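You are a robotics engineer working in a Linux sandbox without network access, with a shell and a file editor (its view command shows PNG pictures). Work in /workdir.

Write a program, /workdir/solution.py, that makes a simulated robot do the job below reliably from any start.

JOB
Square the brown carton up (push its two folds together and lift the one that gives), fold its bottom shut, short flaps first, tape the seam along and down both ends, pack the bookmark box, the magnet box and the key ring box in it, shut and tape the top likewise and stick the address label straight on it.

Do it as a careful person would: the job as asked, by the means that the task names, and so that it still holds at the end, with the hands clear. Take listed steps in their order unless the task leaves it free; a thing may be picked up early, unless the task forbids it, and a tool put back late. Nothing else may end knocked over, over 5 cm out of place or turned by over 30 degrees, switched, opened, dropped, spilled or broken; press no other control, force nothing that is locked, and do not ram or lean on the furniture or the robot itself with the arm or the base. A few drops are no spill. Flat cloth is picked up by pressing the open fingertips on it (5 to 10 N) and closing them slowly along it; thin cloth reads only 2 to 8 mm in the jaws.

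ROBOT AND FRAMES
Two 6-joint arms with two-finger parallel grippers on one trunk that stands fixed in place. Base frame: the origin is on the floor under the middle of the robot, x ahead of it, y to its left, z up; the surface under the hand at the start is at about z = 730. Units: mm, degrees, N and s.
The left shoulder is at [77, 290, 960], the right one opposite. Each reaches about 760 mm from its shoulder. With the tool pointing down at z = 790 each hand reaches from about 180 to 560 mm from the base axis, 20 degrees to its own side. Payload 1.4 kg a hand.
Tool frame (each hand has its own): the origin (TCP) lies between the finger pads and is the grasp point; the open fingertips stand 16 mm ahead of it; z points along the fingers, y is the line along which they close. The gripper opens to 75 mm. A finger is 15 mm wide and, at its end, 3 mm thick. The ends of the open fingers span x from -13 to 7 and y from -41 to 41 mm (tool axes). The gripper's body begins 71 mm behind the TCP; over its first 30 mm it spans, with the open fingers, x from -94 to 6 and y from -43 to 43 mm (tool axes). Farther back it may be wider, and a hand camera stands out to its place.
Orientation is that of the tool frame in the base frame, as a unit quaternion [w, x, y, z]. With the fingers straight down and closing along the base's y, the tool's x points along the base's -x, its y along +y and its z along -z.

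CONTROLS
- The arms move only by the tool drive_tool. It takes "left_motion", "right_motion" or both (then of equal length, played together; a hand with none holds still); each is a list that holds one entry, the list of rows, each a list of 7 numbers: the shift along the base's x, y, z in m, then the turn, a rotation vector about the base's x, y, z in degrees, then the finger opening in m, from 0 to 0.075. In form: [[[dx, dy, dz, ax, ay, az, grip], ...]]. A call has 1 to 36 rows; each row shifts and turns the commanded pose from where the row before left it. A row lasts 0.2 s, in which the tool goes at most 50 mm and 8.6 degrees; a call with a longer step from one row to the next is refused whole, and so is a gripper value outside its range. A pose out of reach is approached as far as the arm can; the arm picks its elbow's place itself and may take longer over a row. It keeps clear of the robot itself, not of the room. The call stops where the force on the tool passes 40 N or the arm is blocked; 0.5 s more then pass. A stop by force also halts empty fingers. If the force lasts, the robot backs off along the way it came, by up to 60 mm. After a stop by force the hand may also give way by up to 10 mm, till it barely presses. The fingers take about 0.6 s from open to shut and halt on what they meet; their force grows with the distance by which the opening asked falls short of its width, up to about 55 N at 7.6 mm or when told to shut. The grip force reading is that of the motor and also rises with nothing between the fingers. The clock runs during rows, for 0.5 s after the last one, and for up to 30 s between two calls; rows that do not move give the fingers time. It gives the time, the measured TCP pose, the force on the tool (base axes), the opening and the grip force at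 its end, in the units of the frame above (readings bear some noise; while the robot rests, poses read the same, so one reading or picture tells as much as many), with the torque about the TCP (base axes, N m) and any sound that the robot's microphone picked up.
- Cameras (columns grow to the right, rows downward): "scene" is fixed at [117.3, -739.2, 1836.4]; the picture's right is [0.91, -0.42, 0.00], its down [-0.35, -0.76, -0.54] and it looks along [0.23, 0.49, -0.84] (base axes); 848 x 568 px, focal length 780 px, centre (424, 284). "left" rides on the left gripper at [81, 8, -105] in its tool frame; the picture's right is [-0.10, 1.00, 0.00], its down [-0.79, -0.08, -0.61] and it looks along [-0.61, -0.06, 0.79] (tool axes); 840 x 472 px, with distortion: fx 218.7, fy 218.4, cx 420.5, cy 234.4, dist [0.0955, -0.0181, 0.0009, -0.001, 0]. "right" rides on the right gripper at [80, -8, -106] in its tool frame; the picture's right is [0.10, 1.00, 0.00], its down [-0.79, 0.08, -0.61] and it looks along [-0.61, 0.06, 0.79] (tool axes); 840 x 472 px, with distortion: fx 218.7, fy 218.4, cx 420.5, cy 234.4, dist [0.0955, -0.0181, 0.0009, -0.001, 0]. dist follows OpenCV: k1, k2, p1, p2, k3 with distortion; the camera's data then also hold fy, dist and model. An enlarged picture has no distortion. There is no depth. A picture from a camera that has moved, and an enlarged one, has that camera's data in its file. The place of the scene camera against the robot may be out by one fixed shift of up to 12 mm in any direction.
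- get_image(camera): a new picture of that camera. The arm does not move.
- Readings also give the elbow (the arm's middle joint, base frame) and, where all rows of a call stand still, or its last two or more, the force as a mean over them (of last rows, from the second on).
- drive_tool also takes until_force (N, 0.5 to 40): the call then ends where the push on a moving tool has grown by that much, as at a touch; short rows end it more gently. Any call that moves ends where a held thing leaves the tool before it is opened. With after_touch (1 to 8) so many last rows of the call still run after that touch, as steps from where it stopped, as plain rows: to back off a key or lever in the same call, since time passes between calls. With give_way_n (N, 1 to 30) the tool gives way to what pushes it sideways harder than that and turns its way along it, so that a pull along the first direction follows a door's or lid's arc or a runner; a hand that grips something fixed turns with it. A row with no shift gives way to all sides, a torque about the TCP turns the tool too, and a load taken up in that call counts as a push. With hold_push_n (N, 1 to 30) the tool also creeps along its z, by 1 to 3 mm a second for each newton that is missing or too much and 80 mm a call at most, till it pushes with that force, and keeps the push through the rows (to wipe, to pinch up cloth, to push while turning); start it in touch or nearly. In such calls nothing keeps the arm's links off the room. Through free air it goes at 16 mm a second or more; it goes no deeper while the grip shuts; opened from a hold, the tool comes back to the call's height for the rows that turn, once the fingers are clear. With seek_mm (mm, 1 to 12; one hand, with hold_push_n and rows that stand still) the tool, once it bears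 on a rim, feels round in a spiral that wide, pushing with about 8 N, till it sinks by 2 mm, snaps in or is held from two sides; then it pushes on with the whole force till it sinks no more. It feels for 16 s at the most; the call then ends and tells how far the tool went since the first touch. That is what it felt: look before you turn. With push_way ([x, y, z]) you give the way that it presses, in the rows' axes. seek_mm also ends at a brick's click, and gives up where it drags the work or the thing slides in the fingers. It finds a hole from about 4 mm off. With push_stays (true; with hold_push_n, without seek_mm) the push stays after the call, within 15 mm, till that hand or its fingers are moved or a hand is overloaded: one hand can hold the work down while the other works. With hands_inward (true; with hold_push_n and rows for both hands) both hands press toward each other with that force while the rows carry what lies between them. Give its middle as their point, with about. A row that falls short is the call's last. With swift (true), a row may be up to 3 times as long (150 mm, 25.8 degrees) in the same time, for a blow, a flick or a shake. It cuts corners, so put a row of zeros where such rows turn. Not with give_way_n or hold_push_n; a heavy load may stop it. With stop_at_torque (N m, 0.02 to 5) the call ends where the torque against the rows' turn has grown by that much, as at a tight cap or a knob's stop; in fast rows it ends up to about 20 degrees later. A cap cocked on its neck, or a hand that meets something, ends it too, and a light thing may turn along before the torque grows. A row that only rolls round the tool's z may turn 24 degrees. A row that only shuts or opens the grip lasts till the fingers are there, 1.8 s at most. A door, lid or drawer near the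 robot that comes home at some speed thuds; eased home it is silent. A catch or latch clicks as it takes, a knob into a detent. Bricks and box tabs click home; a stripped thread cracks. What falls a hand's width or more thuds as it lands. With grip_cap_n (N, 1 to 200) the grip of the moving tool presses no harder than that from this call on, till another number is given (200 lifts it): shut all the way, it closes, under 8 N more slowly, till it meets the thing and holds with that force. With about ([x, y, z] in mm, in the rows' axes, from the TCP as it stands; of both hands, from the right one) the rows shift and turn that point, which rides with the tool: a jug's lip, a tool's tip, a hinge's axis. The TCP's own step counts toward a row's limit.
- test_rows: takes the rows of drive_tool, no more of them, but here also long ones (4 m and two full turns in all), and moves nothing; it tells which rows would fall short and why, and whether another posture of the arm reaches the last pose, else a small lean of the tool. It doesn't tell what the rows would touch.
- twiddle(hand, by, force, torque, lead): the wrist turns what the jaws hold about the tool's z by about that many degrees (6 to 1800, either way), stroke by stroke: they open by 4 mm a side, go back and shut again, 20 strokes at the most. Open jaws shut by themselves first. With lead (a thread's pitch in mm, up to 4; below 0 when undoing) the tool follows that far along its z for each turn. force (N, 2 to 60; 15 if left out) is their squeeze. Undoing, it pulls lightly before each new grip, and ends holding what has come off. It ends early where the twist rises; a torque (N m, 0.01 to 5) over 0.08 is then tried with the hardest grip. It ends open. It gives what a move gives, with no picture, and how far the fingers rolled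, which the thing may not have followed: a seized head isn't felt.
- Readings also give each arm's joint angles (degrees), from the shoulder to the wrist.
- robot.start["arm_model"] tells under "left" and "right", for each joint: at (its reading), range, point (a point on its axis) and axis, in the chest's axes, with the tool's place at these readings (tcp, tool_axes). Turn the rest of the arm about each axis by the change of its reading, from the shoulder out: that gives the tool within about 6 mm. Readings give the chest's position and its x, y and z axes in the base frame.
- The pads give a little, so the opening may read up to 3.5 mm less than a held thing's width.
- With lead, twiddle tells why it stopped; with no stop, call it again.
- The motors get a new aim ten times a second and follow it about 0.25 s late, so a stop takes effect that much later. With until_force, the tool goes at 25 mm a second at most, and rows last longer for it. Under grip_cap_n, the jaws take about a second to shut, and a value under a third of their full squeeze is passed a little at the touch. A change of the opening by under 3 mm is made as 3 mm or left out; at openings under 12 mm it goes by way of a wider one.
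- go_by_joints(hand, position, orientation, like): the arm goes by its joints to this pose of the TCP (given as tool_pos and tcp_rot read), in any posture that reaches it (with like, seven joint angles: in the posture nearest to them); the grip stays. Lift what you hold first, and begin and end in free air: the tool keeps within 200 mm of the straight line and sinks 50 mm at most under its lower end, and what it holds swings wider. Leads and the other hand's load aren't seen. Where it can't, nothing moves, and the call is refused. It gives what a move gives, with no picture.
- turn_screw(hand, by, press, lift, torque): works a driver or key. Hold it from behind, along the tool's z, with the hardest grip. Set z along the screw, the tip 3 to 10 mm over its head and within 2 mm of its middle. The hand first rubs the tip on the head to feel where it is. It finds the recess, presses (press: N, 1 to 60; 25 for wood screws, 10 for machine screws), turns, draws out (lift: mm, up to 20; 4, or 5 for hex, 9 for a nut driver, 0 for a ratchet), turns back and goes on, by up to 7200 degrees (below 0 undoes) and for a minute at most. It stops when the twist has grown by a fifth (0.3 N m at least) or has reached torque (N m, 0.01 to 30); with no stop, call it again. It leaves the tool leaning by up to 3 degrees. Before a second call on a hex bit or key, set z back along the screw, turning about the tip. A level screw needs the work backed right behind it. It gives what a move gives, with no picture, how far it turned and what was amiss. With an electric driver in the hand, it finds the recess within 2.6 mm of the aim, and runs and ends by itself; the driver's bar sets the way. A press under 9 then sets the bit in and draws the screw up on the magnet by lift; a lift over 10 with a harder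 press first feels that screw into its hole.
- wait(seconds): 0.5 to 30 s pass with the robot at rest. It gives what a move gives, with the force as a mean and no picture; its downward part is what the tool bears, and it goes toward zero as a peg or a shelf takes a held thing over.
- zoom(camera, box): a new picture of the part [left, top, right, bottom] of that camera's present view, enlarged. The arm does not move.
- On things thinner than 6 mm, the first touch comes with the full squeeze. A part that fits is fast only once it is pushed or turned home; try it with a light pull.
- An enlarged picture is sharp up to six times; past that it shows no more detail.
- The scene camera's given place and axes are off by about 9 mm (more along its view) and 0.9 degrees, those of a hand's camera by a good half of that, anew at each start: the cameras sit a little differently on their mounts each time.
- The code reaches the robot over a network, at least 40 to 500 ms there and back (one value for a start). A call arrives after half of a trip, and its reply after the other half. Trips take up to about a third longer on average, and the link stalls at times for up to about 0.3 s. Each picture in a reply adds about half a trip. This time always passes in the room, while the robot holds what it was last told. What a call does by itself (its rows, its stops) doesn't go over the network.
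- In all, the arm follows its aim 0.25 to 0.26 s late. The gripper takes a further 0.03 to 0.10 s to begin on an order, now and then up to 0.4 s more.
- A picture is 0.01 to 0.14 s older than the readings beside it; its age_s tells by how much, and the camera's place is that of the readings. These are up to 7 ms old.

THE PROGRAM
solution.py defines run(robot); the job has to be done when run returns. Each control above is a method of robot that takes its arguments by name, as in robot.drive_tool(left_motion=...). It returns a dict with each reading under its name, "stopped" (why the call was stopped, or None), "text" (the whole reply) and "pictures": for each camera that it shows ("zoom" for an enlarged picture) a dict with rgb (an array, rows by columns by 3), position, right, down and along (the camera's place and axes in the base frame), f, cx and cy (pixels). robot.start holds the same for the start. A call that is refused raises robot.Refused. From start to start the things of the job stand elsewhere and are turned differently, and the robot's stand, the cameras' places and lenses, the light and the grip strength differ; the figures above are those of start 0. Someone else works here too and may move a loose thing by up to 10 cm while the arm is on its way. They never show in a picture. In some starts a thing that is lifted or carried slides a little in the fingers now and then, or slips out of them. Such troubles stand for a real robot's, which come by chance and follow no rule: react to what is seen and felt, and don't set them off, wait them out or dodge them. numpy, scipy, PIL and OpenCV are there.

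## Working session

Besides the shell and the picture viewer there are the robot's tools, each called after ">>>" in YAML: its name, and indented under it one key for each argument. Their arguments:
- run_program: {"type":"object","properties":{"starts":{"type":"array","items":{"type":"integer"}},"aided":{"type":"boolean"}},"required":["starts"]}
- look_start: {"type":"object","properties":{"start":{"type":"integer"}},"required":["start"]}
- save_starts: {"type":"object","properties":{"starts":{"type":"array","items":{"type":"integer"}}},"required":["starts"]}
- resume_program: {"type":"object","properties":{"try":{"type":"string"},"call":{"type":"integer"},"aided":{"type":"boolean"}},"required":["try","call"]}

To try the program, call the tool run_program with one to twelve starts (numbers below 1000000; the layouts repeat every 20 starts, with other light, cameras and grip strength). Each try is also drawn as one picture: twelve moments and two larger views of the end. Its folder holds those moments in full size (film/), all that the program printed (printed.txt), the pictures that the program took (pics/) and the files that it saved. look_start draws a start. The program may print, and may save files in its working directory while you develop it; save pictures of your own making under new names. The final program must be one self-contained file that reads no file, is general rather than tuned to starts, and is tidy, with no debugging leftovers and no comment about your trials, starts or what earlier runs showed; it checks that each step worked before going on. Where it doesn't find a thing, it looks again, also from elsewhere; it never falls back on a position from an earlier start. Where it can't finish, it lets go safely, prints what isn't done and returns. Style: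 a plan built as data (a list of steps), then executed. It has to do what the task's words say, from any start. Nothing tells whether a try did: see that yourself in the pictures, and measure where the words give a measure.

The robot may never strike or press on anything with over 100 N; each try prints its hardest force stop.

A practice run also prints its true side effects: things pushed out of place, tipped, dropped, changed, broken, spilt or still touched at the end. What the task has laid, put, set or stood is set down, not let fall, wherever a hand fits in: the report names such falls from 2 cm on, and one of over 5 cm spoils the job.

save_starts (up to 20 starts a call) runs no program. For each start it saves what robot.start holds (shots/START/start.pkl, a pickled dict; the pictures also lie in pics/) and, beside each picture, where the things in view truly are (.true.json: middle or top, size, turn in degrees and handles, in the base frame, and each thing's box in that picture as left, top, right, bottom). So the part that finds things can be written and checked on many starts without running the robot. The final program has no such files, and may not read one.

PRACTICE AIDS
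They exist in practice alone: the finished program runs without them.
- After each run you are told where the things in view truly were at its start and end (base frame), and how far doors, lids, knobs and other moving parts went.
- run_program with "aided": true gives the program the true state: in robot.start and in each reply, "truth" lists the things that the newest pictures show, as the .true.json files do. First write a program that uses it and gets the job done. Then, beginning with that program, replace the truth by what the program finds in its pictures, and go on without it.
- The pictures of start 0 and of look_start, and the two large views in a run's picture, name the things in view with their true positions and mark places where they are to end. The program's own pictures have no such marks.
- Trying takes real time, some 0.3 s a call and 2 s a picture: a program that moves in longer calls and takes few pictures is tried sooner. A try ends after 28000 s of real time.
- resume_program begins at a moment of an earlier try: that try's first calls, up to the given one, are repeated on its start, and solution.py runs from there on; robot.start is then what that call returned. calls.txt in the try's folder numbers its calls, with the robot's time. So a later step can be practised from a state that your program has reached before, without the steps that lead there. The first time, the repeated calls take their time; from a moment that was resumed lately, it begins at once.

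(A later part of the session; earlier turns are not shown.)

```bash
cd /workdir; ls; ls dev; ls runs | tail -5; cat dev/lib.py
```

```text
__pycache__
dev
pics
runs
shots
solution.py
start0
w
L
an.py
c1.py
c2.py
c3.py
c4.py
c5.py
c6.py
c7.py
cam.py
dry
g1.py
g2.py
g3.py
g4.py
g5.py
kin.py
lay.py
lib.py
mk
mont.py
t1.py
t10.py
t11.py
t12.py
t13.py
t14.py
t15.py
t16.py
t17.py
t18.py
t19.py
t2.py
t20.py
t3.py
t4.py
t5.py
t6.py
t7.py
t8.py
t9.py
u.py
035_start7
036_start7
037_start7
038_start7
039_start7
import cv2, pickle
H=('left','right')
def rotvec(R): return np.degrees(Rot.from_matrix(R).as_rotvec())
def V(*a): return np.array(a,float)
class Bot:
    def __init__(s,robot):
        s.rb=robot; s.r=robot.start
        if 'left_tool_pos' not in s.r: s.r=robot.wait(seconds=0.5)
        s.cmd={h:s.pose(h) for h in H}
        s.g={h:(s.r[h+'_finger_gap'] if s.r[h+'_finger_force']<5 else 0) for h in H}
        s.truth={}; s.note(robot.start); s.n=0
    def note(s,r):
        for t in r.get('truth',[]): s.truth[t['name'].replace('brown carton ','')]=t
    def pose(s,h): return np.array(s.r[h+'_tool_pos']),quat2R(s.r[h+'_tcp_rot'])
    def force(s,h): return np.array(s.r[h+'_contact_force'])
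    def sync(s,h): s.cmd[h]=s.pose(h)
    def go(s,*steps,v=25,w=7,tag=None,lax=False,**kw):
        """each step: dict(left=(p,R,g), right=..., n=rows); None keeps"""
        hands=[h for h in H if any(h in st for st in steps)]
        cur={h:(s.cmd[h][0],s.cmd[h][1],s.g[h]) for h in hands}
        seq={h:[] for h in hands}
        for st in steps:
            tgt={}; n=st.get('n',1)
            for h in hands:
                t=tuple(st.get(h,()))+(None,)*3
                tgt[h]=tuple(c if x is None else x for c,x in zip(cur[h],t[:3]))
                n=max(n,int(np.ceil(np.linalg.norm(tgt[h][0]-cur[h][0])/st.get('v',v)-1e-6)),int(np.ceil(np.linalg.norm(rotvec(tgt[h][1]@cur[h][1].T))/w-1e-6)))
            for h in hands:
                dr=rotvec(tgt[h][1]@cur[h][1].T)
                for i in range(1,n+1):
                    seq[h].append((cur[h][0]+(np.asarray(tgt[h][0])-cur[h][0])*i/n,rv(dr*i/n)@cur[h][1],tgt[h][2]))
                cur[h]=(np.asarray(tgt[h][0],float),tgt[h][1],tgt[h][2])
        N=len(seq[hands[0]])
        for h in hands:
            bad=[(i,ik(h,p,R)) for i,(p,R,g) in enumerate(seq[h]) if ik(h,p,R)[1]<0]
            if bad: raise RuntimeError(f'unreachable {tag} {h} {len(bad)} {bad[-1]} {seq[h][bad[-1][0]][0]}')
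        for a in range(0,N,36):
            args={}
            for h in hands:
                rows=[]; p0,R0=s.cmd[h]
                for p,R,g in seq[h][a:a+36]:
                    rows.append([*((p-p0)/1000).tolist(),*rotvec(R@R0.T).tolist(),float(np.clip(g,0,75))/1000]); p0,R0=p,R
                args[h+'_motion']=[rows]; s.cmd[h]=(p0,R0); s.g[h]=g
            s.r=s.rb.drive_tool(**args,**kw); s.note(s.r); s.n+=1
            extra=[l for l in s.r['text'].split('\n') if not l.startswith(('left_','right_','time_s','chest','left joints','right joints','stops so far'))]
            if extra: print('  >>',tag,s.n,' | '.join(extra)[:260])
            pickle.dump(({k:v for k,v in s.r.items() if k not in('pictures',)},dict(s.cmd)),_rec); _rec.flush()
            if s.r['stopped'] or any('short' in l for l in extra):
                for h in hands: s.sync(h)
                if s.r['stopped'] and 'until_force' not in kw and not lax: s.show('STOP '+s.r['stopped']); s.look(); raise RuntimeError(s.r['stopped'])
                if s.r['stopped']: break
        if tag: s.show(tag,hands)
        return s.r['stopped']
    def joints(s,h,p,R,**kw):
        s.r=s.rb.go_by_joints(hand=h,position=list(map(float,p)),orientation=list(map(float,R2quat(R))),**kw); s.note(s.r); s.n+=1; s.sync(h)
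    def show(s,tag,hands=H):
        print(f'#{s.n} {tag} t={s.r["time_s"]:.0f}',*[f'{h[0].upper()}{s.pose(h)[0]} F{s.force(h)} g{s.r[h+"_finger_gap"]:.0f}' for h in hands],s.angles())
    def angles(s):
        T=s.truth; o=''
        f=lambda n:(f'{T[n]["now"]:.0f}' if n in T else '?')
        if 'inside' in T: o+=f'in{T["inside"]["top"]} y{T["inside"]["yaw"]:.0f} '
        o+='w'+f('left wall')
        for e in('bottom','top'): o+=' '+e[0]+':'+','.join(f(f'{a} {e} flap') for a in('left','right','front','back'))
        return o
    def look(s,cam='scene',box=None):
        r=s.rb.get_image(camera=cam) if box is None else s.rb.zoom(camera=cam,box=[int(b) for b in box]); s.note(r); s.n+=1
        return r['pictures'][cam if box is None else 'zoom']
    def zoom_at(s,p,size,cam='scene'):
        c=s.rb.start['pictures']['scene'] if 'scene' in s.rb.start['pictures'] else s.look()
        d=np.asarray(p)-c['position']; z=d@c['along']; u=c['cx']+c['f']*(d@c['right'])/z; v=c['cy']+c['f']*(d@c['down'])/z; r=min(c['f']*size/z/2,283)
        u=np.clip(u,1.49*r,848-1.49*r); v=np.clip(v,r,568-r)
        return s.look('scene',[u-1.49*r,v-r,u+1.49*r,v+r])
    def wait(s,t):
        s.r=s.rb.wait(seconds=t); s.note(s.r); s.n+=1
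def tool(az,tilt=0,roll=0):
    """fingers down, leaning by tilt toward heading az; at roll 0 the camera is behind"""
    return Rz(az)@Ry(-tilt)@DOWN@Rz(roll)
import builtins
_log=open('log.txt','w')
def print(*a,**k): builtins.print(*a,**k,file=_log,flush=True)
_rec=open('rec.pkl','wb')
KJ=np.array([300,300,300,25,17,10.])
def loaded(h,p,R,F,at=(3,0,16)):
    """the aim that leaves the hand at p,R while it pushes with F at the tool point `at`"""
    q=ik(h,p,R)[0]; J=jac(h,q); F=np.asarray(F,float)
    tau=J[:3].T@F/1000+J[3:].T@np.cross(R@np.asarray(at,float)/1000,F)
    return fk(h,q+np.degrees(tau/KJ))
TIP=V(3,0,16)
def touch(b,h,d=30,f=4):
    b.go({h:(b.cmd[h][0]+[0,0,-d],)},v=4,until_force=f); return b.pose(h)[0][2]
def shift(b,h,d,**kw): return b.go({h:(b.cmd[h][0]+d,)},**kw)
DRY=globals().get('DRY',False)
def travel(b,tag=None,**goal):
    """straight in joint space"""
    Q={}
    for h,t in goal.items():
        q1,m=ik(h,t[0],t[1])
        if m<0: raise RuntimeError(f'unreachable goal {tag} {h} {t[0]} {q1}')
        q0,m=ik(h,*b.cmd[h]); q0=np.clip(q0,LIM[:,0]+.5,LIM[:,1]-.5); Q[h]=(q0,q1,t[2] if len(t)>2 else None)
    n=1
    while any(np.linalg.norm(A[0]-B[0])>45 or np.linalg.norm(rotvec(A[1]@B[1].T))>8.3 for h,(q0,q1,g) in Q.items() for i in range(n) for A,B in[(fk(h,q0+(q1-q0)*i/n),fk(h,q0+(q1-q0)*(i+1)/n))]): n+=1
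    b.go(*[{h:(*fk(h,q0+(q1-q0)*i/n),g) for h,(q0,q1,g) in Q.items()} for i in range(1,n+1)],v=49,w=8.5,tag=tag)
PARK={'left':(V(250,380,1040),tool(25,20)),'right':(V(170,-540,1020),tool(-65,20))}
def press(b,h,f,n=8,way=(0,0,-1)):
    b.go({h:(),'n':n},hold_push_n=f,push_way=list(map(float,way)),push_stays=True,tag='press',lax=True); b.sync(h)
```

```bash
cd /workdir/dev; cat kin.py; cat c5.py; cat c6.py; cat c7.py; cat t20.py; cat mk; cat dry
```

```text
import numpy as np
from scipy.spatial.transform import Rotation as Rot
np.set_printoptions(precision=1,suppress=True,linewidth=200)
BASE={'left':np.array([60.,300.,960.]),'right':np.array([60.,-300.,960.])}
LIM=np.array([[-148,173],[-88,118],[2,175],[-88,88],[2,178],[-118,118]],float)
import cv2, math
def rv(v): return cv2.Rodrigues(np.radians(np.asarray(v,float)))[0]
def cs(a): return math.cos(math.radians(a)),math.sin(math.radians(a))
def Rz(a): c,s=cs(a); return np.array([[c,-s,0],[s,c,0],[0,0,1]])
def Ry(a): c,s=cs(a); return np.array([[c,0,s],[0,1,0],[-s,0,c]])
def Rx(a): c,s=cs(a); return np.array([[1,0,0],[0,c,-s],[0,s,c]])
def unit(v):
    v=np.asarray(v,float); return v/np.linalg.norm(v)
def quat2R(q): return Rot.from_quat([q[1],q[2],q[3],q[0]]).as_matrix()
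def R2quat(R):
    q=Rot.from_matrix(R).as_quat(); return [q[3],q[0],q[1],q[2]]
def frame(z,x):
    z=unit(z); x=np.asarray(x,float); x=unit(x-z*(x@z)); return np.column_stack([x,np.cross(z,x),z])
DOWN=frame([0,0,-1],[-1,0,0])
T0=np.array([[0,0,1],[0,1,0],[-1,0,0.]])
def fk(h,q,full=False):
    s=1 if h=='right' else -1
    R=Rz(s*q[0]); p=BASE[h]+R@[20,0,0]; pts=[p]
    R=R@Ry(q[1]); p=p+R@[0,0,264]; pts.append(p)
    R=R@Ry(q[2]-90); p=p+R@[245,0,60]; pts.append(p)
    R=R@Ry(q[3]); p=p+R@[74,0,0]; pts.append(p)
    R=R@Rz(-s*(q[4]-90))@Rx(s*q[5]); p=p+R@[166.3,0,-44]; pts.append(p)
    return (p,R@T0,pts) if full else (p,R@T0)
def ik(h,p,R):
    """joint angles and the least margin to a limit (deg); None when out of reach"""
    s=1 if h=='right' else -1
    w=np.asarray(p,float)-44*R[:,0]-166.3*R[:,2]-BASE[h]
    a=np.degrees(np.arctan2(w[1],w[0])); Q=Rz(-a); w=Q@w; z=Q@R[:,2]
    pitch=np.degrees(np.arctan2(-z[2],z[0])); yaw=np.degrees(np.arcsin(np.clip(z[1],-1,1)))
    r=w[0]-20-74*np.cos(np.radians(pitch)); hgt=w[2]+74*np.sin(np.radians(pitch))
    d=np.hypot(r,hgt); L1=264; L2=np.hypot(245,60)
    c=(d*d-L1*L1-L2*L2)/(2*L1*L2)
    if abs(c)>1: return None,-abs(d-L1-L2)/3-10
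    e=np.degrees(np.arccos(c))
    q2=np.degrees(np.arctan2(r,hgt))-np.degrees(np.arctan2(L2*np.sin(np.radians(e)),L1+L2*c))
    q3=e+np.degrees(np.arctan2(60,245))
    q4=(pitch-(q2+q3-90)+180)%360-180
    M=(Rz(a)@Ry(pitch)@Rz(yaw)).T@R@T0.T
    q=np.array([s*a,q2,q3,q4,90-s*yaw,s*np.degrees(np.arctan2(M[2,1],M[1,1]))])
    return q,min((q-LIM[:,0]).min(),(LIM[:,1]-q).min(),e)
def jac(h,q):
    """6x6: mm and rad of the TCP per rad of the joints"""
    p,R=fk(h,q); J=np.zeros((6,6))
    for j in range(6):
        p2,R2=fk(h,q+0.01*np.eye(6)[j]); J[:3,j]=p2-p; J[3:,j]=Rot.from_matrix(R2@R.T).as_rotvec()
    return J/np.radians(.01)
if __name__=='__main__':
    import pickle
    for s in range(5):
        S=pickle.load(open(f'/workdir/shots/{s}/start.pkl','rb'))
        for h in BASE:
            q=np.array(S[h+'_joint angles'])[[0,1,3,4,5,6]]
            p,R=fk(h,q); print(p-S[h+'_tool_pos'],Rot.from_matrix(R.T@quat2R(S[h+'_tcp_rot'])).magnitude()*57.3, ik(h,S[h+'_tool_pos'],quat2R(S[h+'_tcp_rot']))[0]-q)
def stand_path(c0,R0,th,ends,spot,yaw1,a,ga,m,side=1,deep=32):
    """hand poses and tube poses for raising the tube by its upper flap"""
    s=V(0,-np.cos(np.radians(th)),np.sin(np.radians(th))); pin=V(-ends[0]+deep,a,0)+81.7*s
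    z=Rz(ga)@V(1,0,0); Rt=frame(z,side*np.cross([0,0,1],z))
    yaw0=np.degrees(np.arctan2(R0[1,0],R0[0,0])); p0=c0+R0@pin; R1=Rz(yaw1)@Ry(90); p1=V(*spot,0)+R1@pin; o=[]
    for tau,k,up in((0,0,0),(10,0,2),(20,0,5),(30,0,10),(45,0,22),(60,.2,30),(75,.6,30),(90,1,20)):
        Y=Rz(yaw0+(yaw1-yaw0)*k); R=Y@Ry(tau); p=p0+(p1-p0)*tau/90; p[2]=730+lowest(R,th,ends)+(R@pin)[2]+up
        o.append((p,Y@Ry(max(tau,m))@Rt,p-R@pin,R))
    return o
def stand_plan(h,c0,R0,th,ends,spot,yaw1,m,obs=()):
    best=(-1e9,); TB=tube_boxes(c0,R0,th,ends)
    for a in(0,30,60):
        for ga in range(-60,-14,15):
            P=stand_path(c0,R0,th,ends,spot,yaw1,a,ga,m); p,R=P[0][:2]; q,k=ik(h,p,R)
            if q is None or k<best[0]: continue
            k=min(k,slack(h,p-55*R[:,2],R,60,obs),*[10+2*gap_to(hull(h,p,R,60,q),B) for B in TB])
            for p,R,_,_ in P:
                if k<best[0]: break
                k=min(k,slack(h,p,R,20,obs))
            if k>best[0]: best=(k,a,ga)
    return best
def stand(b,spot,yaw1):
    c0,R0,th=carton(b); h='left'
    for m in(20,25,30,35,40,45,50):
        k,*G=stand_plan(h,c0,R0,th,(131,131),spot,yaw1,m)
        if k>10: break
    print('plan',m,k,G); P=stand_path(c0,R0,th,(131,131),spot,yaw1,*G,m); p,R=P[0][:2]
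    travel(b,left=(p-90*R[:,2]+[0,0,20],R,62)); b.go({h:(p-55*R[:,2],)},{h:(p,)},{h:(None,None,45)},tag='at flap')
    b.go({h:(None,None,0)},grip_cap_n=7,tag='pinch')
    b.go(*[{h:(p,R,0)} for p,R,_,_ in P[1:4]],v=9,tag='raise'); cc,RR,_=carton(b); print('   err',cc-P[3][2],rotvec(RR@P[3][3].T))
    for p,R,c,Rc in P[4:]:
        b.go({h:(p,R,0)},v=15,grip_cap_n=30,tag='raise'); cc,RR,_=carton(b); print('   err',cc-c,rotvec(RR@Rc.T))
        if not DRY and np.linalg.norm(cc-c)>70: b.look(); raise RuntimeError('lost')
    b.look(); shift(b,h,[0,0,-18],v=4,tag='down'); b.go({h:(None,None,40)},lax=True); b.go({h:(b.cmd[h][0]+[0,0,55],Rz(yaw1)@Ry(-15)@Rz(-yaw1)@R)},tag='free'); print(carton(b))
def upright(b):
    """middle of the upright carton; axes: x across (away), y along the seam (left), z up"""
    T=b.truth; l,r=V(*T['left wall']['centre']),V(*T['right wall']['centre']); d=l-r
    if d[1]<0: d=-d
    return (l+r)/2,Rz(np.degrees(np.arctan2(d[1],d[0]))-90)
def pick(h,way,cands,g):
    """way: (tip, obstacles)"""
    best=(-1e9,)
    for key,R in cands:
        m=1e9
        for p,obs in way:
            m=min(m,slack(h,p-R@TIP,R,g,()))
            if m<max(best[0],0): break
            P=hull(h,p-R@TIP,R,g,ik(h,p-R@TIP,R)[0]); P=P[np.linalg.norm(P[:,:3]-p,axis=1)>22+g/2]
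            m=min([m]+[10+gap_to(P,B) for B in obs])
        if m>best[0]: best=(m,key,R)
    print('pick',h,best[:2]); return best[2]
def fold(b,short,peak,r=60,g=0,off=0):
    c,Q=upright(b); yaw=np.degrees(np.arctan2(Q[1,0],Q[0,0])); half,top=(111.7,47) if short else (81.7,51)
    out={'left':Q[:,1] if short else Q[:,0]}; out['right']=-out['left']; side={'left':1,'right':-1}
    def pt(h,phi,lift):
        n=out[h]; co,si=cs(phi); return c+n*(half-r*si+lift*co)+V(0,0,top+r*co+lift*si)+(Q[:,0]*off if short else Q[:,1]*side[h]*off)
    def obs(h,phi):
        n=out[h]; co,si=cs(phi); d=V(0,0,co)-n*si
        o=[box(c+n*half+[0,0,top]+40*d,frame(d,np.cross([0,0,1],n)),[77 if short else 107,1.7,40])]
        if short: o+=[box(c+Q[:,0]*k*81.7,Q,[1.7,110,131]) for k in(1,-1)]+[box(c-n*100,Q,[300,100,500])]
        elif phi>45: o+=[box(c-n*100,Q,[100,300,500])]
        return o
    R={h:pick(h,[(pt(h,0,45)+[0,0,30],[])]+[(pt(h,f,3),obs(h,f)) for f in(45,90,peak)],[((az,t,ro),Q@tool(az,t,ro)) for az in range(-180,180,15) for t in(10,20,30,40,50) for ro in range(-90,91,30)],g) for h in H}
    at=lambda phi,lift,up=0:{h:(pt(h,phi,lift)-R[h]@TIP+[0,0,up],R[h],g) for h in H}
    travel(b,**at(0,45,30)); b.go(at(0,45),at(0,20),tag='beside')
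    for a,e in((0,30),(30,60),(60,90),(90,peak)):
        b.go(*[at(f,3) for f in np.linspace(a,e,4)[1:]],v=8,tag=f'fold{e}')
    b.look(); b.go(*[at(f,5) for f in(90,70)],at(70,5,60),v=10,tag='off'); b.wait(3); b.show('rest')
def shear(b,spot,yaw1,peak=150):
    c,Q=upright(b); th=b.truth['left wall']['now']; yaw=np.degrees(np.arctan2(Q[1,0],Q[0,0]))
    def at(c,yaw,th,up=0,g=0,back=0):
        R=tool(yaw+th-90,25); return {h:(V(c[0],c[1],730+258-22+up)+Rz(yaw)@[0,k*111.7,0]+Rz(yaw+th-90)@[-10,0,0]-back*R[:,2],R,g) for h,k in(('left',1),('right',-1))}
    travel(b,**at(c,yaw,th,15,75,50)); b.go(at(c,yaw,th,0,75),tag='at flaps'); b.go(at(c,yaw,th,0,0),grip_cap_n=200,tag='pinch')
    b.go(at(spot,0,90,8),v=15,tag='square')
    for t in(120,peak): b.go(at(spot,-(t-90)*.6,t,8),v=15,tag=f'shear{t}')
    b.look(); b.go(at(spot,-18,120,8),at(spot,yaw1,95,8),v=15,tag='back'); b.go(at(spot,yaw1,90,0),v=5,tag='down')
    b.go(at(spot,yaw1,90,0,70),lax=True); b.go(at(spot,yaw1,90,15,70,45),tag='free')
SIDE={'left':1,'right':-1}
def fold(b,short,peak,r=60,g=0,off=0,tilt=35,pitch=18,zc=None):
    c,Q=upright(b); half,top=(111.7,47) if short else (81.7,51)
    out={h:(Q[:,1] if short else Q[:,0])*k for h,k in SIDE.items()}
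    def pt(h,phi,lift):
        n=out[h]; co,si=cs(phi); return c+n*(half-r*si+lift*co)+V(0,0,top+r*co+lift*si)+(Q[:,0]*off if short else Q[:,1]*SIDE[h]*off*min(1,max(0,phi-20)/30))
    R={h:Q@Ry(-pitch)@tool(-90*k,tilt) for h,k in SIDE.items()}
    at=lambda phi,lift,up=0:{h:(pt(h,phi,lift)-R[h]@TIP+[0,0,up],R[h],g) for h in H}
    travel(b,**at(0,40,45)); b.go(at(0,40),at(0,20),tag='beside')
    for a,e in((0,30),(30,60),(60,90),(90,peak)):
        b.go(*[at(f,3) for f in np.linspace(a,e,4)[1:]],v=8,tag=f'fold{e}')
    b.look(); b.go(*[at(f,5) for f in(90,70)],at(70,5,75),v=10,tag='off'); b.wait(3); b.show('rest')
def longs(b,ga=76):
    c,Q=upright(b); RA=Q@tool(0,15); pa=c+Q@[-35,0,47]-RA@TIP
    def B(phi,back=0,g=0):
        M=Q@Ry(-phi); R=M@tool(-90,ga); return (c+Q@[81.7,86,51]+M@[0,0,58]-back*R[:,2],R,g)
    def on(k,phi,lift,u,r=55): co,si=cs(phi); return c+Q@[k*(81.7-r*si+lift*co),u,51+r*co+lift*si]
    travel(b,right=(pa+[0,0,115],RA,75),left=B(0,70,50)); b.go(dict(right=(pa+[0,0,35],),left=B(0,0,50)),dict(right=(pa+[0,0,-5],),v=10),tag='hold')
    b.go(dict(left=B(0)),tag='pinch')
    b.go(*[dict(left=B(f)) for f in(10,20,30,42)],w=5,tag='42')
    RP=Q@tool(65,30); A=lambda phi,lift,up=0:(on(-1,phi,lift,10,60)-RP@TIP+[0,0,up],RP,0)
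    b.go(dict(right=(pa+Q@[-10,0,110],)),dict(left=B(54)),dict(left=B(64),right=A(0,30,45)),dict(right=A(0,30)),tag='A beside')
    b.go(*[dict(right=A(f,-4)) for f in(0,15,30)],v=8,tag='near30'); b.go(*[dict(right=A(f,-4)) for f in(40,50)],v=8,tag='near50')
    b.go(dict(left=B(52),right=A(62,0)),dict(left=B(40),right=A(72,2)),dict(left=B(32),right=A(82,3)),v=8,tag='near82'); press(b,'right',11)
    b.go(dict(left=B(32,0,34)),lax=True,tag='open'); b.go(dict(left=B(32,70,34)),tag='B off')
    RN=Q@Ry(-8)@tool(-90,42); N=lambda phi,lift,up=0:(on(1,phi,lift,70)+Q@[-27,0,up]-RN@TIP,RN,54)
    travel(b,left=N(32,25,45)); b.go(dict(left=N(32,20)))
    for a,e in((32,60),(60,82)): b.go(*[dict(left=N(f,1)) for f in np.linspace(a,e,4)[1:]],v=8,tag=f'far{e}')
    shift(b,'left',[0,0,-6]); shift(b,'right',[0,0,50]); press(b,'left',14); b.show('held')
def run(robot):
    b=Bot(robot); b.look('left');b.look(); b.show('start'); b.go({h:(b.cmd[h][0]+[0,0,60],) for h in H})
    longs(b); travel(b,right=PARK['right']); b.look(); b.show('x')
#!/bin/bash
cd /workdir/dev; (sed '/^if __name__/,$d' kin.py; cat lib.py; cat "$@") > ../solution.py; python3 -m py_compile ../solution.py
#!/usr/bin/env python3
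"""dry START | dry RUN INDEX : runs solution.py on a kinematic mock"""
import sys,os,traceback
sys.path.insert(0,'/workdir/dev')
from lay import *
from an import recs
class Mock:
    class Refused(Exception): pass
    def __init__(s,a):
        if len(a)==1: s.start=start(int(a[0])); T=truth(int(a[0]))
        else:
            R=recs(a[0]); k=int(a[1]); R=R[:k+1] if k!=-1 else R; s.start=dict(R[-1][0]); T={}
            for r,_ in R: T.update({t['name']:t for t in r.get('truth',[])})
            s.start['pictures']=start(7)['pictures']
        T.setdefault('teal tape gun',dict(name='teal tape gun',centre=[439,-498,759],yaw=3))
        s.start['truth']=[dict(t,name=n) for n,t in T.items()]; s.r=dict(s.start,text='',stopped=None)
    def drive_tool(s,**k):
        s.r=dict(s.r,stopped=None)
        for h in('left','right'):
            if h+'_motion' not in k: continue
            rows=k[h+'_motion'][0]; p=np.array(s.r[h+'_tool_pos']); R=quat2R(s.r[h+'_tcp_rot'])
            if 'until_force' in k: rows=rows[:max(1,len(rows)//2)]; s.r['stopped']='touch'
            for w in rows:
                assert np.linalg.norm(w[:3])<.0501 and np.linalg.norm(w[3:6])<8.61
                p=p+np.array(w[:3])*1000; R=rv(w[3:6])@R; s.r[h+'_finger_gap']=w[6]*1000
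            s.r[h+'_tool_pos']=p; s.r[h+'_tcp_rot']=R2quat(R)
        return s.r
    def go_by_joints(s,hand,position,orientation,**k):
        assert ik(hand,position,quat2R(orientation))[1]>0
        s.r=dict(s.r); s.r[hand+'_tool_pos']=position; s.r[hand+'_tcp_rot']=orientation; return s.r
    def wait(s,**k): return s.r
    def get_image(s,camera): return dict(pictures=s.start['pictures'])
    def zoom(s,camera,box): return dict(pictures=dict(zoom=s.start['pictures']['scene']))
m=Mock(sys.argv[1:]); os.makedirs('/tmp/dry',exist_ok=True); os.chdir('/tmp/dry')
g={'DRY':True}; exec(compile(open('/workdir/solution.py').read(),'solution.py','exec'),g)
try: g['run'](m); print('dry ok')
except Exception as e: print('DRY FAIL',repr(e)[:300],[f.lineno for f in traceback.extract_tb(e.__traceback__)])
```

```bash
cd /workdir/dev; cat c1.py; echo ------; cat c2.py; echo ------; cat c3.py; echo -----; cat c4.py; echo ----; cat t9.py; cat L; cat mont.py; cat cam.py; cat lay.py
```

```text
def cframe(b):
    t=b.truth['brown carton']; Q=Rz(t['yaw']+90); return V(*t['centre'][:2],730)+Q@[0,110,0],Q
def arc(th): t=np.radians(th); return V(0,160*(1-np.cos(t)),160*np.sin(t))
def crack(b):
    A,Q=cframe(b)
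    RL=Q@Ry(-27)@tool(-90); RR=Q@Rx(22)@tool(0)
    pl=A+Q@[-144,-125,0]-RL@TIP; pr=A+Q@[-55,-392,0]-RR@TIP
    b.go(dict(left=(pl+[0,0,150],RL,0),right=(pr+[0,0,150],RR,0)),dict(left=(pl+[0,0,15],),right=(pr+[0,0,15],)),tag='over')
    touch(b,'right'); shift(b,'right',[0,0,2])
    touch(b,'left'); shift(b,'left',[0,0,7]); shift(b,'left',[20,0,0],v=4)
    touch(b,'left'); p,R=b.pose('left'); b.go(dict(left=loaded('left',p+[0,0,-1],R,[0,0,-16])))
    b.go(dict(right=(b.cmd['right'][0]+[-2,18,0],)),v=3,tag='right in')
    p0=b.cmd['right'][0]
    b.go(*[dict(right=(p0+Q@(arc(th)+[-4,5,0]),)) for th in(5,10,15,20,25,30,35)],v=6,tag='crack')
    b.go(*[dict(right=(p0+Q@(arc(th)+[-4,0,0]),)) for th in(30,25,20,15,10)],dict(right=(p0+Q@[0,-20,15],)),v=8,tag='back')
    shift(b,'left',[-10,0,60],tag='free')
------
def square(b,top=177,slide=140):
    A,Q=cframe(b); th0=b.truth['left wall']['now']
    RL=Q@Rx(-30)@tool(0); RR=lambda th:Q@Rx(np.interp(th,[10,45,90,170],[40,50,40,10]))@tool(0,np.interp(th,[10,80,130,170],[0,20,20,5]))
    L=A+Q@[0,10,0]; C=A+Q@[0,-380,3.4]
    def right(th,pre,off=0):
        t=np.radians(th); d=unit([0,220+160*np.cos(t),-160*np.sin(t)]) if th<=90 else V(0,.8,-.6) if th<110 else V(0,0,-1)
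        depth=np.interp(th,[10,50,90,120,170],[13,12,10,7,0])
        return (C+Q@(arc(th)+pre*d+[0,off,0])-RR(th)@[3,0,16-depth],RR(th),18)
    p=right(th0,-22)[0]
    b.go(dict(left=(L+[0,0,70]-RL@TIP,RL),right=(p+[0,0,60],RR(th0),18)),dict(left=(L+[0,0,15]-RL@TIP,),right=(p+[0,0,3],)),tag='folds')
    touch(b,'left'); shift(b,'left',[0,0,-1.5])
    for th in(th0,15,30,45,60,75,86):
        b.go(dict(right=right(th,np.interp(th,[10,90],[18,12]))),v=8,tag=f'th{th}')
        if th==30 and b.truth['left wall']['now']<15: b.look(); return
    b.go({h:(b.cmd[h][0]+Q@[0,-slide,0],) for h in H},v=10,tag='slide')
    b.go(dict(left=(b.cmd['left'][0]+[0,25,15],)),dict(left=(b.cmd['left'][0]+[0,250,170],)),tag='left off')
    A,Q=cframe(b); C=A+Q@[0,-380,3.4]
    for peak in(150,top):
        for th in[t for t in(100,115,130,150,165,177) if t<=peak]:
            b.go(dict(right=right(th,np.interp(th,[90,120],[6,2]))),v=10,tag=f'th{th}')
        b.go(*[dict(right=right(th,0)) for th in(165,150,130,115,100,90,80) if th<peak],v=12,tag=f'back')
        b.go(dict(right=(b.cmd['right'][0]+[0,-30,30],)),tag='off'); b.wait(2); b.show('w')
        if peak<top: b.go(dict(right=right(b.truth['left wall']['now'],0)),dict(right=right(88,4)),v=8)
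------
def box(c,R,half): return (np.asarray(c,float),np.asarray(R,float),np.asarray(half,float))
PLATE=box([0,0,868],np.eye(3),[140,410,25]); TABLE=box([500,0,680],np.eye(3),[900,900,50])
def gap_to(P,B):
    d=np.abs((P[:,:3]-B[0])@B[1])-B[2]
    return (np.linalg.norm(np.maximum(d,0),axis=1)+np.minimum(d.max(1),0)-P[:,3]).min()
_FIN=np.array([[x,1.5+(16-z)*.11,z,1.5+(16-z)*.11] for z in range(13,-72,-8) for x in np.arange(4,-13-(16-z)*.93,-9.)])
_BODY=np.array([[x,y,-86,15] for x in(-80,-56,-32,-8) for y in(-29,0,29)]+[[45,0,-108,10],[20,0,-108,10],[-44,0,-125,38]],float)
def hull(h,p,R,g,q):
    F=_FIN+[0,g/2,0,0]
    L=np.vstack([F,F*[1,-1,1,1],_BODY,[81,8 if h=='left' else -8,-105,20]]); L[:,:3]=L[:,:3]@R.T+p
    _,e,w4,w5,_=fk(h,q,True)[2]
    A=[[*w5,40],[*w4,45],[*(w4+w5)/2,42]]+[[*(e+(w4-e)*t),38] for t in(0,.25,.5,.75)]
    return np.vstack([L,A])
def slack(h,p,R,g,obs):
    q,m=ik(h,p,R)
    if q is None or m<0: return m-20
    P=hull(h,p,R,g,q)
    return min(m,*[gap_to(P,B) for B in[PLATE,TABLE,*obs]])
def tube_boxes(c,R,th=90,ends=(131,131)):
    """carton frame: x along the tube (bottom at -x), y along the long wall, z from front to back wall"""
    o=[]; s=V(0,-np.cos(np.radians(th)),np.sin(np.radians(th))); x=V((ends[1]-ends[0])/2,0,0); L=sum(ends)/2
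    for k in(1,-1):
        o.append(box(c+R@(x+k*81.7*s),R,[L,110,1.7]))
        o.append(box(c+R@(x+[0,k*111.7,0]),R@Rx(90-th),[L,1.7,80]))
    return o
def turn_path(c0,R0,c1,R1,lift,n=9):
    dr=rotvec(R1@R0.T); o=[(c0,R0)]
    for t in np.linspace(0,1,n):
        R=rv(dr*t)@R0; c=c0+(c1-c0)*t; c[2]=lift(R); o.append((c,R))
    return o+[(c1,R1)]
def side_grip(h,path,th,g,ends,at=(0,0),obs=()):
    k=1 if (path[0][1][1,1]>0)==(h=='left') else -1
    s=V(0,-np.cos(np.radians(th)),np.sin(np.radians(th))); n=k*V(0,s[2],-s[1]); best=(-1e9,)
    for beta in range(-180,180,15):
        u=np.cos(np.radians(beta))*s+V(-np.sin(np.radians(beta)),0,0)
        if (path[len(path)//2][1]@u)[2]<.3: continue
        for i in(40,50,60,70):
            z=-n*np.sin(np.radians(i))-u*np.cos(np.radians(i))
            for side in(1,-1):
                Rt=frame(z,side*n); tip=V(7,0,16) if side<0 else V(-13,0,12); pt=V(at[0],k*110,0)+at[1]*s+3.4*n-Rt@tip
                m=1e9
                for c,R in path:
                    m=min(m,slack(h,c+R@pt,R@Rt,g,obs))
                    if m<best[0]: break
                else:
                    q=ik(h,c+R@pt,R@Rt)[0]
                    if q is not None: m=min(m,20+min(gap_to(hull(h,c+R@pt,R@Rt,g,q),B) for B in tube_boxes(c,R,th,ends))*3)
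                    if m>best[0]: best=(m,pt,Rt,V(0,k,0),beta,i,side)
    return best
def lowest(R,th,ends):
    s=V(0,-np.cos(np.radians(th)),np.sin(np.radians(th)))
    return -min((R@(V(x,y,0)+k*83.4*s))[2] for x in(-ends[0],ends[1]) for y in(113,-113) for k in(1,-1))
def leaflet(x): return box(V(x,-200,730)+Ry(20)@[20,0,135],Ry(20),[20,230,135])
def pinches(th,end=-1):
    s=V(0,-np.cos(np.radians(th)),np.sin(np.radians(th))); X=V(-end,0,0)
    for name,o,e,offs,k in(('left',V(127*end,111.7,0),s,(-50,-25,0,25,50),1),('right',V(127*end,-111.7,0),s,(-50,-25,0,25,50),3),('back',V(131*end,0,0)+81.7*s,V(0,1,0),(-80,-40,0,40,80),0)):
        for a in offs:
            for ga in range(-60,61,15):
                z=np.cos(np.radians(ga))*X+np.sin(np.radians(ga))*e; w=np.cross(np.cross(X,e),z)
                for side in(1,-1): yield (name,a,ga,side),k,o+a*e+24*X-16*z,frame(z,side*w)
def pinch_plan(h,path,th,ends,obs,g=36):
    best=(-1e9,); c,R=path[0]; TB=tube_boxes(c,R,th,ends)
    for name,k,pt,Rt in pinches(th):
        p,Rr=c+R@pt,R@Rt; q,m=ik(h,p,Rr)
        if q is None or m<max(best[0],0): continue
        P=hull(h,p,Rr,g,q); m=min(m,*[10+2*gap_to(P,B) for B in TB],slack(h,p-30*Rr[:,2],Rr,g,obs))
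        for c2,R2 in path:
            if m<best[0]: break
            m=min(m,slack(h,c2+R2@pt,R2@Rt,0,obs))
        if m>best[0]: best=(m,pt,Rt,name)
    return best
-----
def carton(b):
    """centre of the tube, its axes and shear from the truth"""
    T=b.truth; th=T['left wall']['now']; c=(V(*T['left wall']['centre'])+T['right wall']['centre'])/2
    x=-unit(T['left wall']['axis']); y=V(*T['left wall']['centre'])-T['right wall']['centre']
    y=unit(y-x*(x@y)); s=V(0,-np.cos(np.radians(th)),np.sin(np.radians(th)))
    y=rv(x*np.degrees(np.arctan2(-1.7*2*np.cos(np.radians(th)),223)))@y
    return c,np.column_stack([x,y,np.cross(x,y)]),th
def turn(b,c1,R1,ends,th=None,g=40,sq=8,at=(0,0)):
    c0,R0,th0=carton(b); th=th or th0; lo=lambda R:730+lowest(R,th,ends)
    c0[2]=lo(R0)
    path=turn_path(c0,R0,V(*c1,lo(R1)),R1,lambda R:lo(R)+18)
    G={h:side_grip(h,path,th,g,ends,at) for h in H}; print([(round(r[0]),r[4:]) for r in G.values()])
    def hands(c,R,d,up=0):
        if d<0: return {h:(*loaded(h,c+R@(G[h][1]-2*G[h][3]),R@G[h][2],R@G[h][3]*d),g) for h in H}
        return {h:(c+R@(G[h][1]+d*G[h][3])+[0,0,up],R@G[h][2],g) for h in H}
    b.go(hands(c0,R0,45,110),tag='above'); b.go(hands(c0,R0,45),hands(c0,R0,15),tag='beside')
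    b.go(hands(c0,R0,-sq),v=6,tag='squeeze',lax=True); print(carton(b)[0],rotvec(carton(b)[1]@R0.T))
    for k in((1,2),(3,4,5,6),(7,8,9),(10,)):
        b.go(*[hands(*path[i],-sq) for i in k],v=12,w=5,tag='turn'); c,R,_=carton(b); print('   err',c-path[k[-1]][0],rotvec(R@path[k[-1]][1].T))
        if np.linalg.norm(c-path[k[-1]][0])>40: b.look(); raise RuntimeError('lost')
    b.go(hands(*path[-1],10),v=8,lax=True); b.go(hands(*path[-1],45),tag='let go'); b.go(hands(*path[-1],60,90),tag='up')
----
def run(robot):
    b=Bot(robot); b.look('left');b.look('right')
    square(b)
    b.wait(20); b.show('w'); b.look('right');b.look()
#!/bin/bash
d=$(ls -td /workdir/runs/* | head -1); cat $(find $d -name log.txt) | sed 's/the force on the tool changed by as much.*/F/; s/\.0,/,/g; s/\.0]/]/g' | cut -c1-${1:-220}
#!/usr/bin/env python3
"""mont.py [run] [film|pics] [cols] [scale] [idx...] -> w/a.png"""
import sys,glob,os
from PIL import Image,ImageDraw
a=sys.argv[1:]
run=sorted(glob.glob('/workdir/runs/*'),key=os.path.getmtime)[-1] if not a or a[0]=='-' else glob.glob(f'/workdir/runs/{a[0]}*')[0]
sub=a[1] if len(a)>1 else 'pics'; cols=int(a[2]) if len(a)>2 else 3; sc=float(a[3]) if len(a)>3 else .6
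fs=sorted(glob.glob(f'{run}/{sub}/*.png'))
if sub=='pics': fs=[f for f in fs if not os.path.basename(f).startswith('000')]
if len(a)>4:
    sel=[]
    for x in a[4:]:
        if ':' in x: sel+=fs[slice(*[int(y) if y else None for y in x.split(':')])]
        else: sel.append(fs[int(x)])
    fs=sel
W,Hh=int(848*sc),int(568*sc)
im=Image.new('RGB',(W*cols,Hh*((len(fs)+cols-1)//cols)))
for i,f in enumerate(fs):
    b=Image.open(f).convert('RGB'); k=min(W/b.width,Hh/b.height); b=b.resize((int(b.width*k),int(b.height*k)),Image.LANCZOS).point(lambda v:255*(v/255)**.8)
    ImageDraw.Draw(b).text((3,3),os.path.basename(f),fill=(255,255,0)); im.paste(b,((i%cols)*W,(i//cols)*Hh))
im.save('/workdir/w/a.png'); print(run,len(fs),im.size)
def project(c,P):
    d=np.asarray(P,float)-c['position']; z=d@np.asarray(c['along']); zz=np.maximum(z,1e-3)
    x=(d@np.asarray(c['right']))/zz; y=(d@np.asarray(c['down']))/zz
    if c.get('dist') is not None:
        k1,k2,p1,p2,k3=c['dist']; r2=np.minimum(x*x+y*y,4.5); k=1+k1*r2+k2*r2*r2
        x,y=x*k+2*p1*x*y+p2*(r2+2*x*x),y*k+p1*(r2+2*y*y)+2*p2*x*y
    return np.stack([c['cx']+c['f']*x,c['cy']+c.get('fy',c['f'])*y],-1),z
def ortho(c,z=730,x0=800,y0=400,W=1200,Hh=750,res=1.):
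    u,v=np.meshgrid(np.arange(int(W/res)),np.arange(int(Hh/res)))
    P=np.stack([x0-v*res,y0-u*res,np.full(u.shape,float(z))],-1)
    uv,d=project(c,P); uv[d<10]=-100
    return cv2.remap(c['rgb'],uv[...,0].astype('f4'),uv[...,1].astype('f4'),cv2.INTER_LINEAR)
from u import *
import pickle
def truth(s):
    T={}
    for f in glob.glob(f'/workdir/shots/{s}/pics/*.true.json'):
        for t in json.load(open(f))['things']: T[t['name']]=t
    if 'brown carton' not in T:
        for n,t in list(T.items()):
            if n=='brown carton inside': Q=Rz(t['yaw']+90); T['brown carton']=dict(centre=np.array(t['top'])+Q@[45,0,-81],yaw=t['yaw'])
    return T
def start(s):
    S=pickle.load(open(f'/workdir/shots/{s}/start.pkl','rb'))
    S['pictures']={n:{k:(np.array(v) if isinstance(v,list) else v) for k,v in c.items()} for n,c in S['pictures'].items()}
    return S
if __name__=='__main__':
  ims=[]
  for s in range(20):
    T=truth(s); c=start(s)['pictures']['scene']
    im=ortho(c,730,850,450,1200,780,3.)
    im=(255*(im/255.)**.75).astype('u1')
    px=lambda p:(int((450-p[1])/3),int((850-p[0])/3))
    for x in range(100,850,100): im[int((850-x)/3),::5]=255
    for y in range(-700,450,100): im[::5,int((450-y)/3)]=255
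    if 'brown carton' in T:
      t=T['brown carton']; Q=Rz(t['yaw']+90)
      cv2.polylines(im,[np.array([px(t['centre']+Q@[a,b,0]) for a,b in((131,110),(131,-270),(-131,-270),(-131,110))])],True,(255,0,0),1)
    for n,col in(('bookmark box',(0,255,0)),('magnet box',(255,255,0)),('key ring box',(255,0,255)),('address label',(0,255,255))):
        if n in T:
            t=T[n]; Q=Rz(t['yaw']); a,b=np.array(t['size'][:2])/2
            cv2.polylines(im,[np.array([px(t['centre']+Q@[i*a,j*b,0]) for i,j in((1,1),(1,-1),(-1,-1),(-1,1))])],True,col,1)
    cv2.putText(im,str(s),(3,18),0,.6,(255,255,255),2); ims.append(im)
  save(np.vstack([np.hstack(ims[i:i+4]) for i in range(0,20,4)]),'lay')
```

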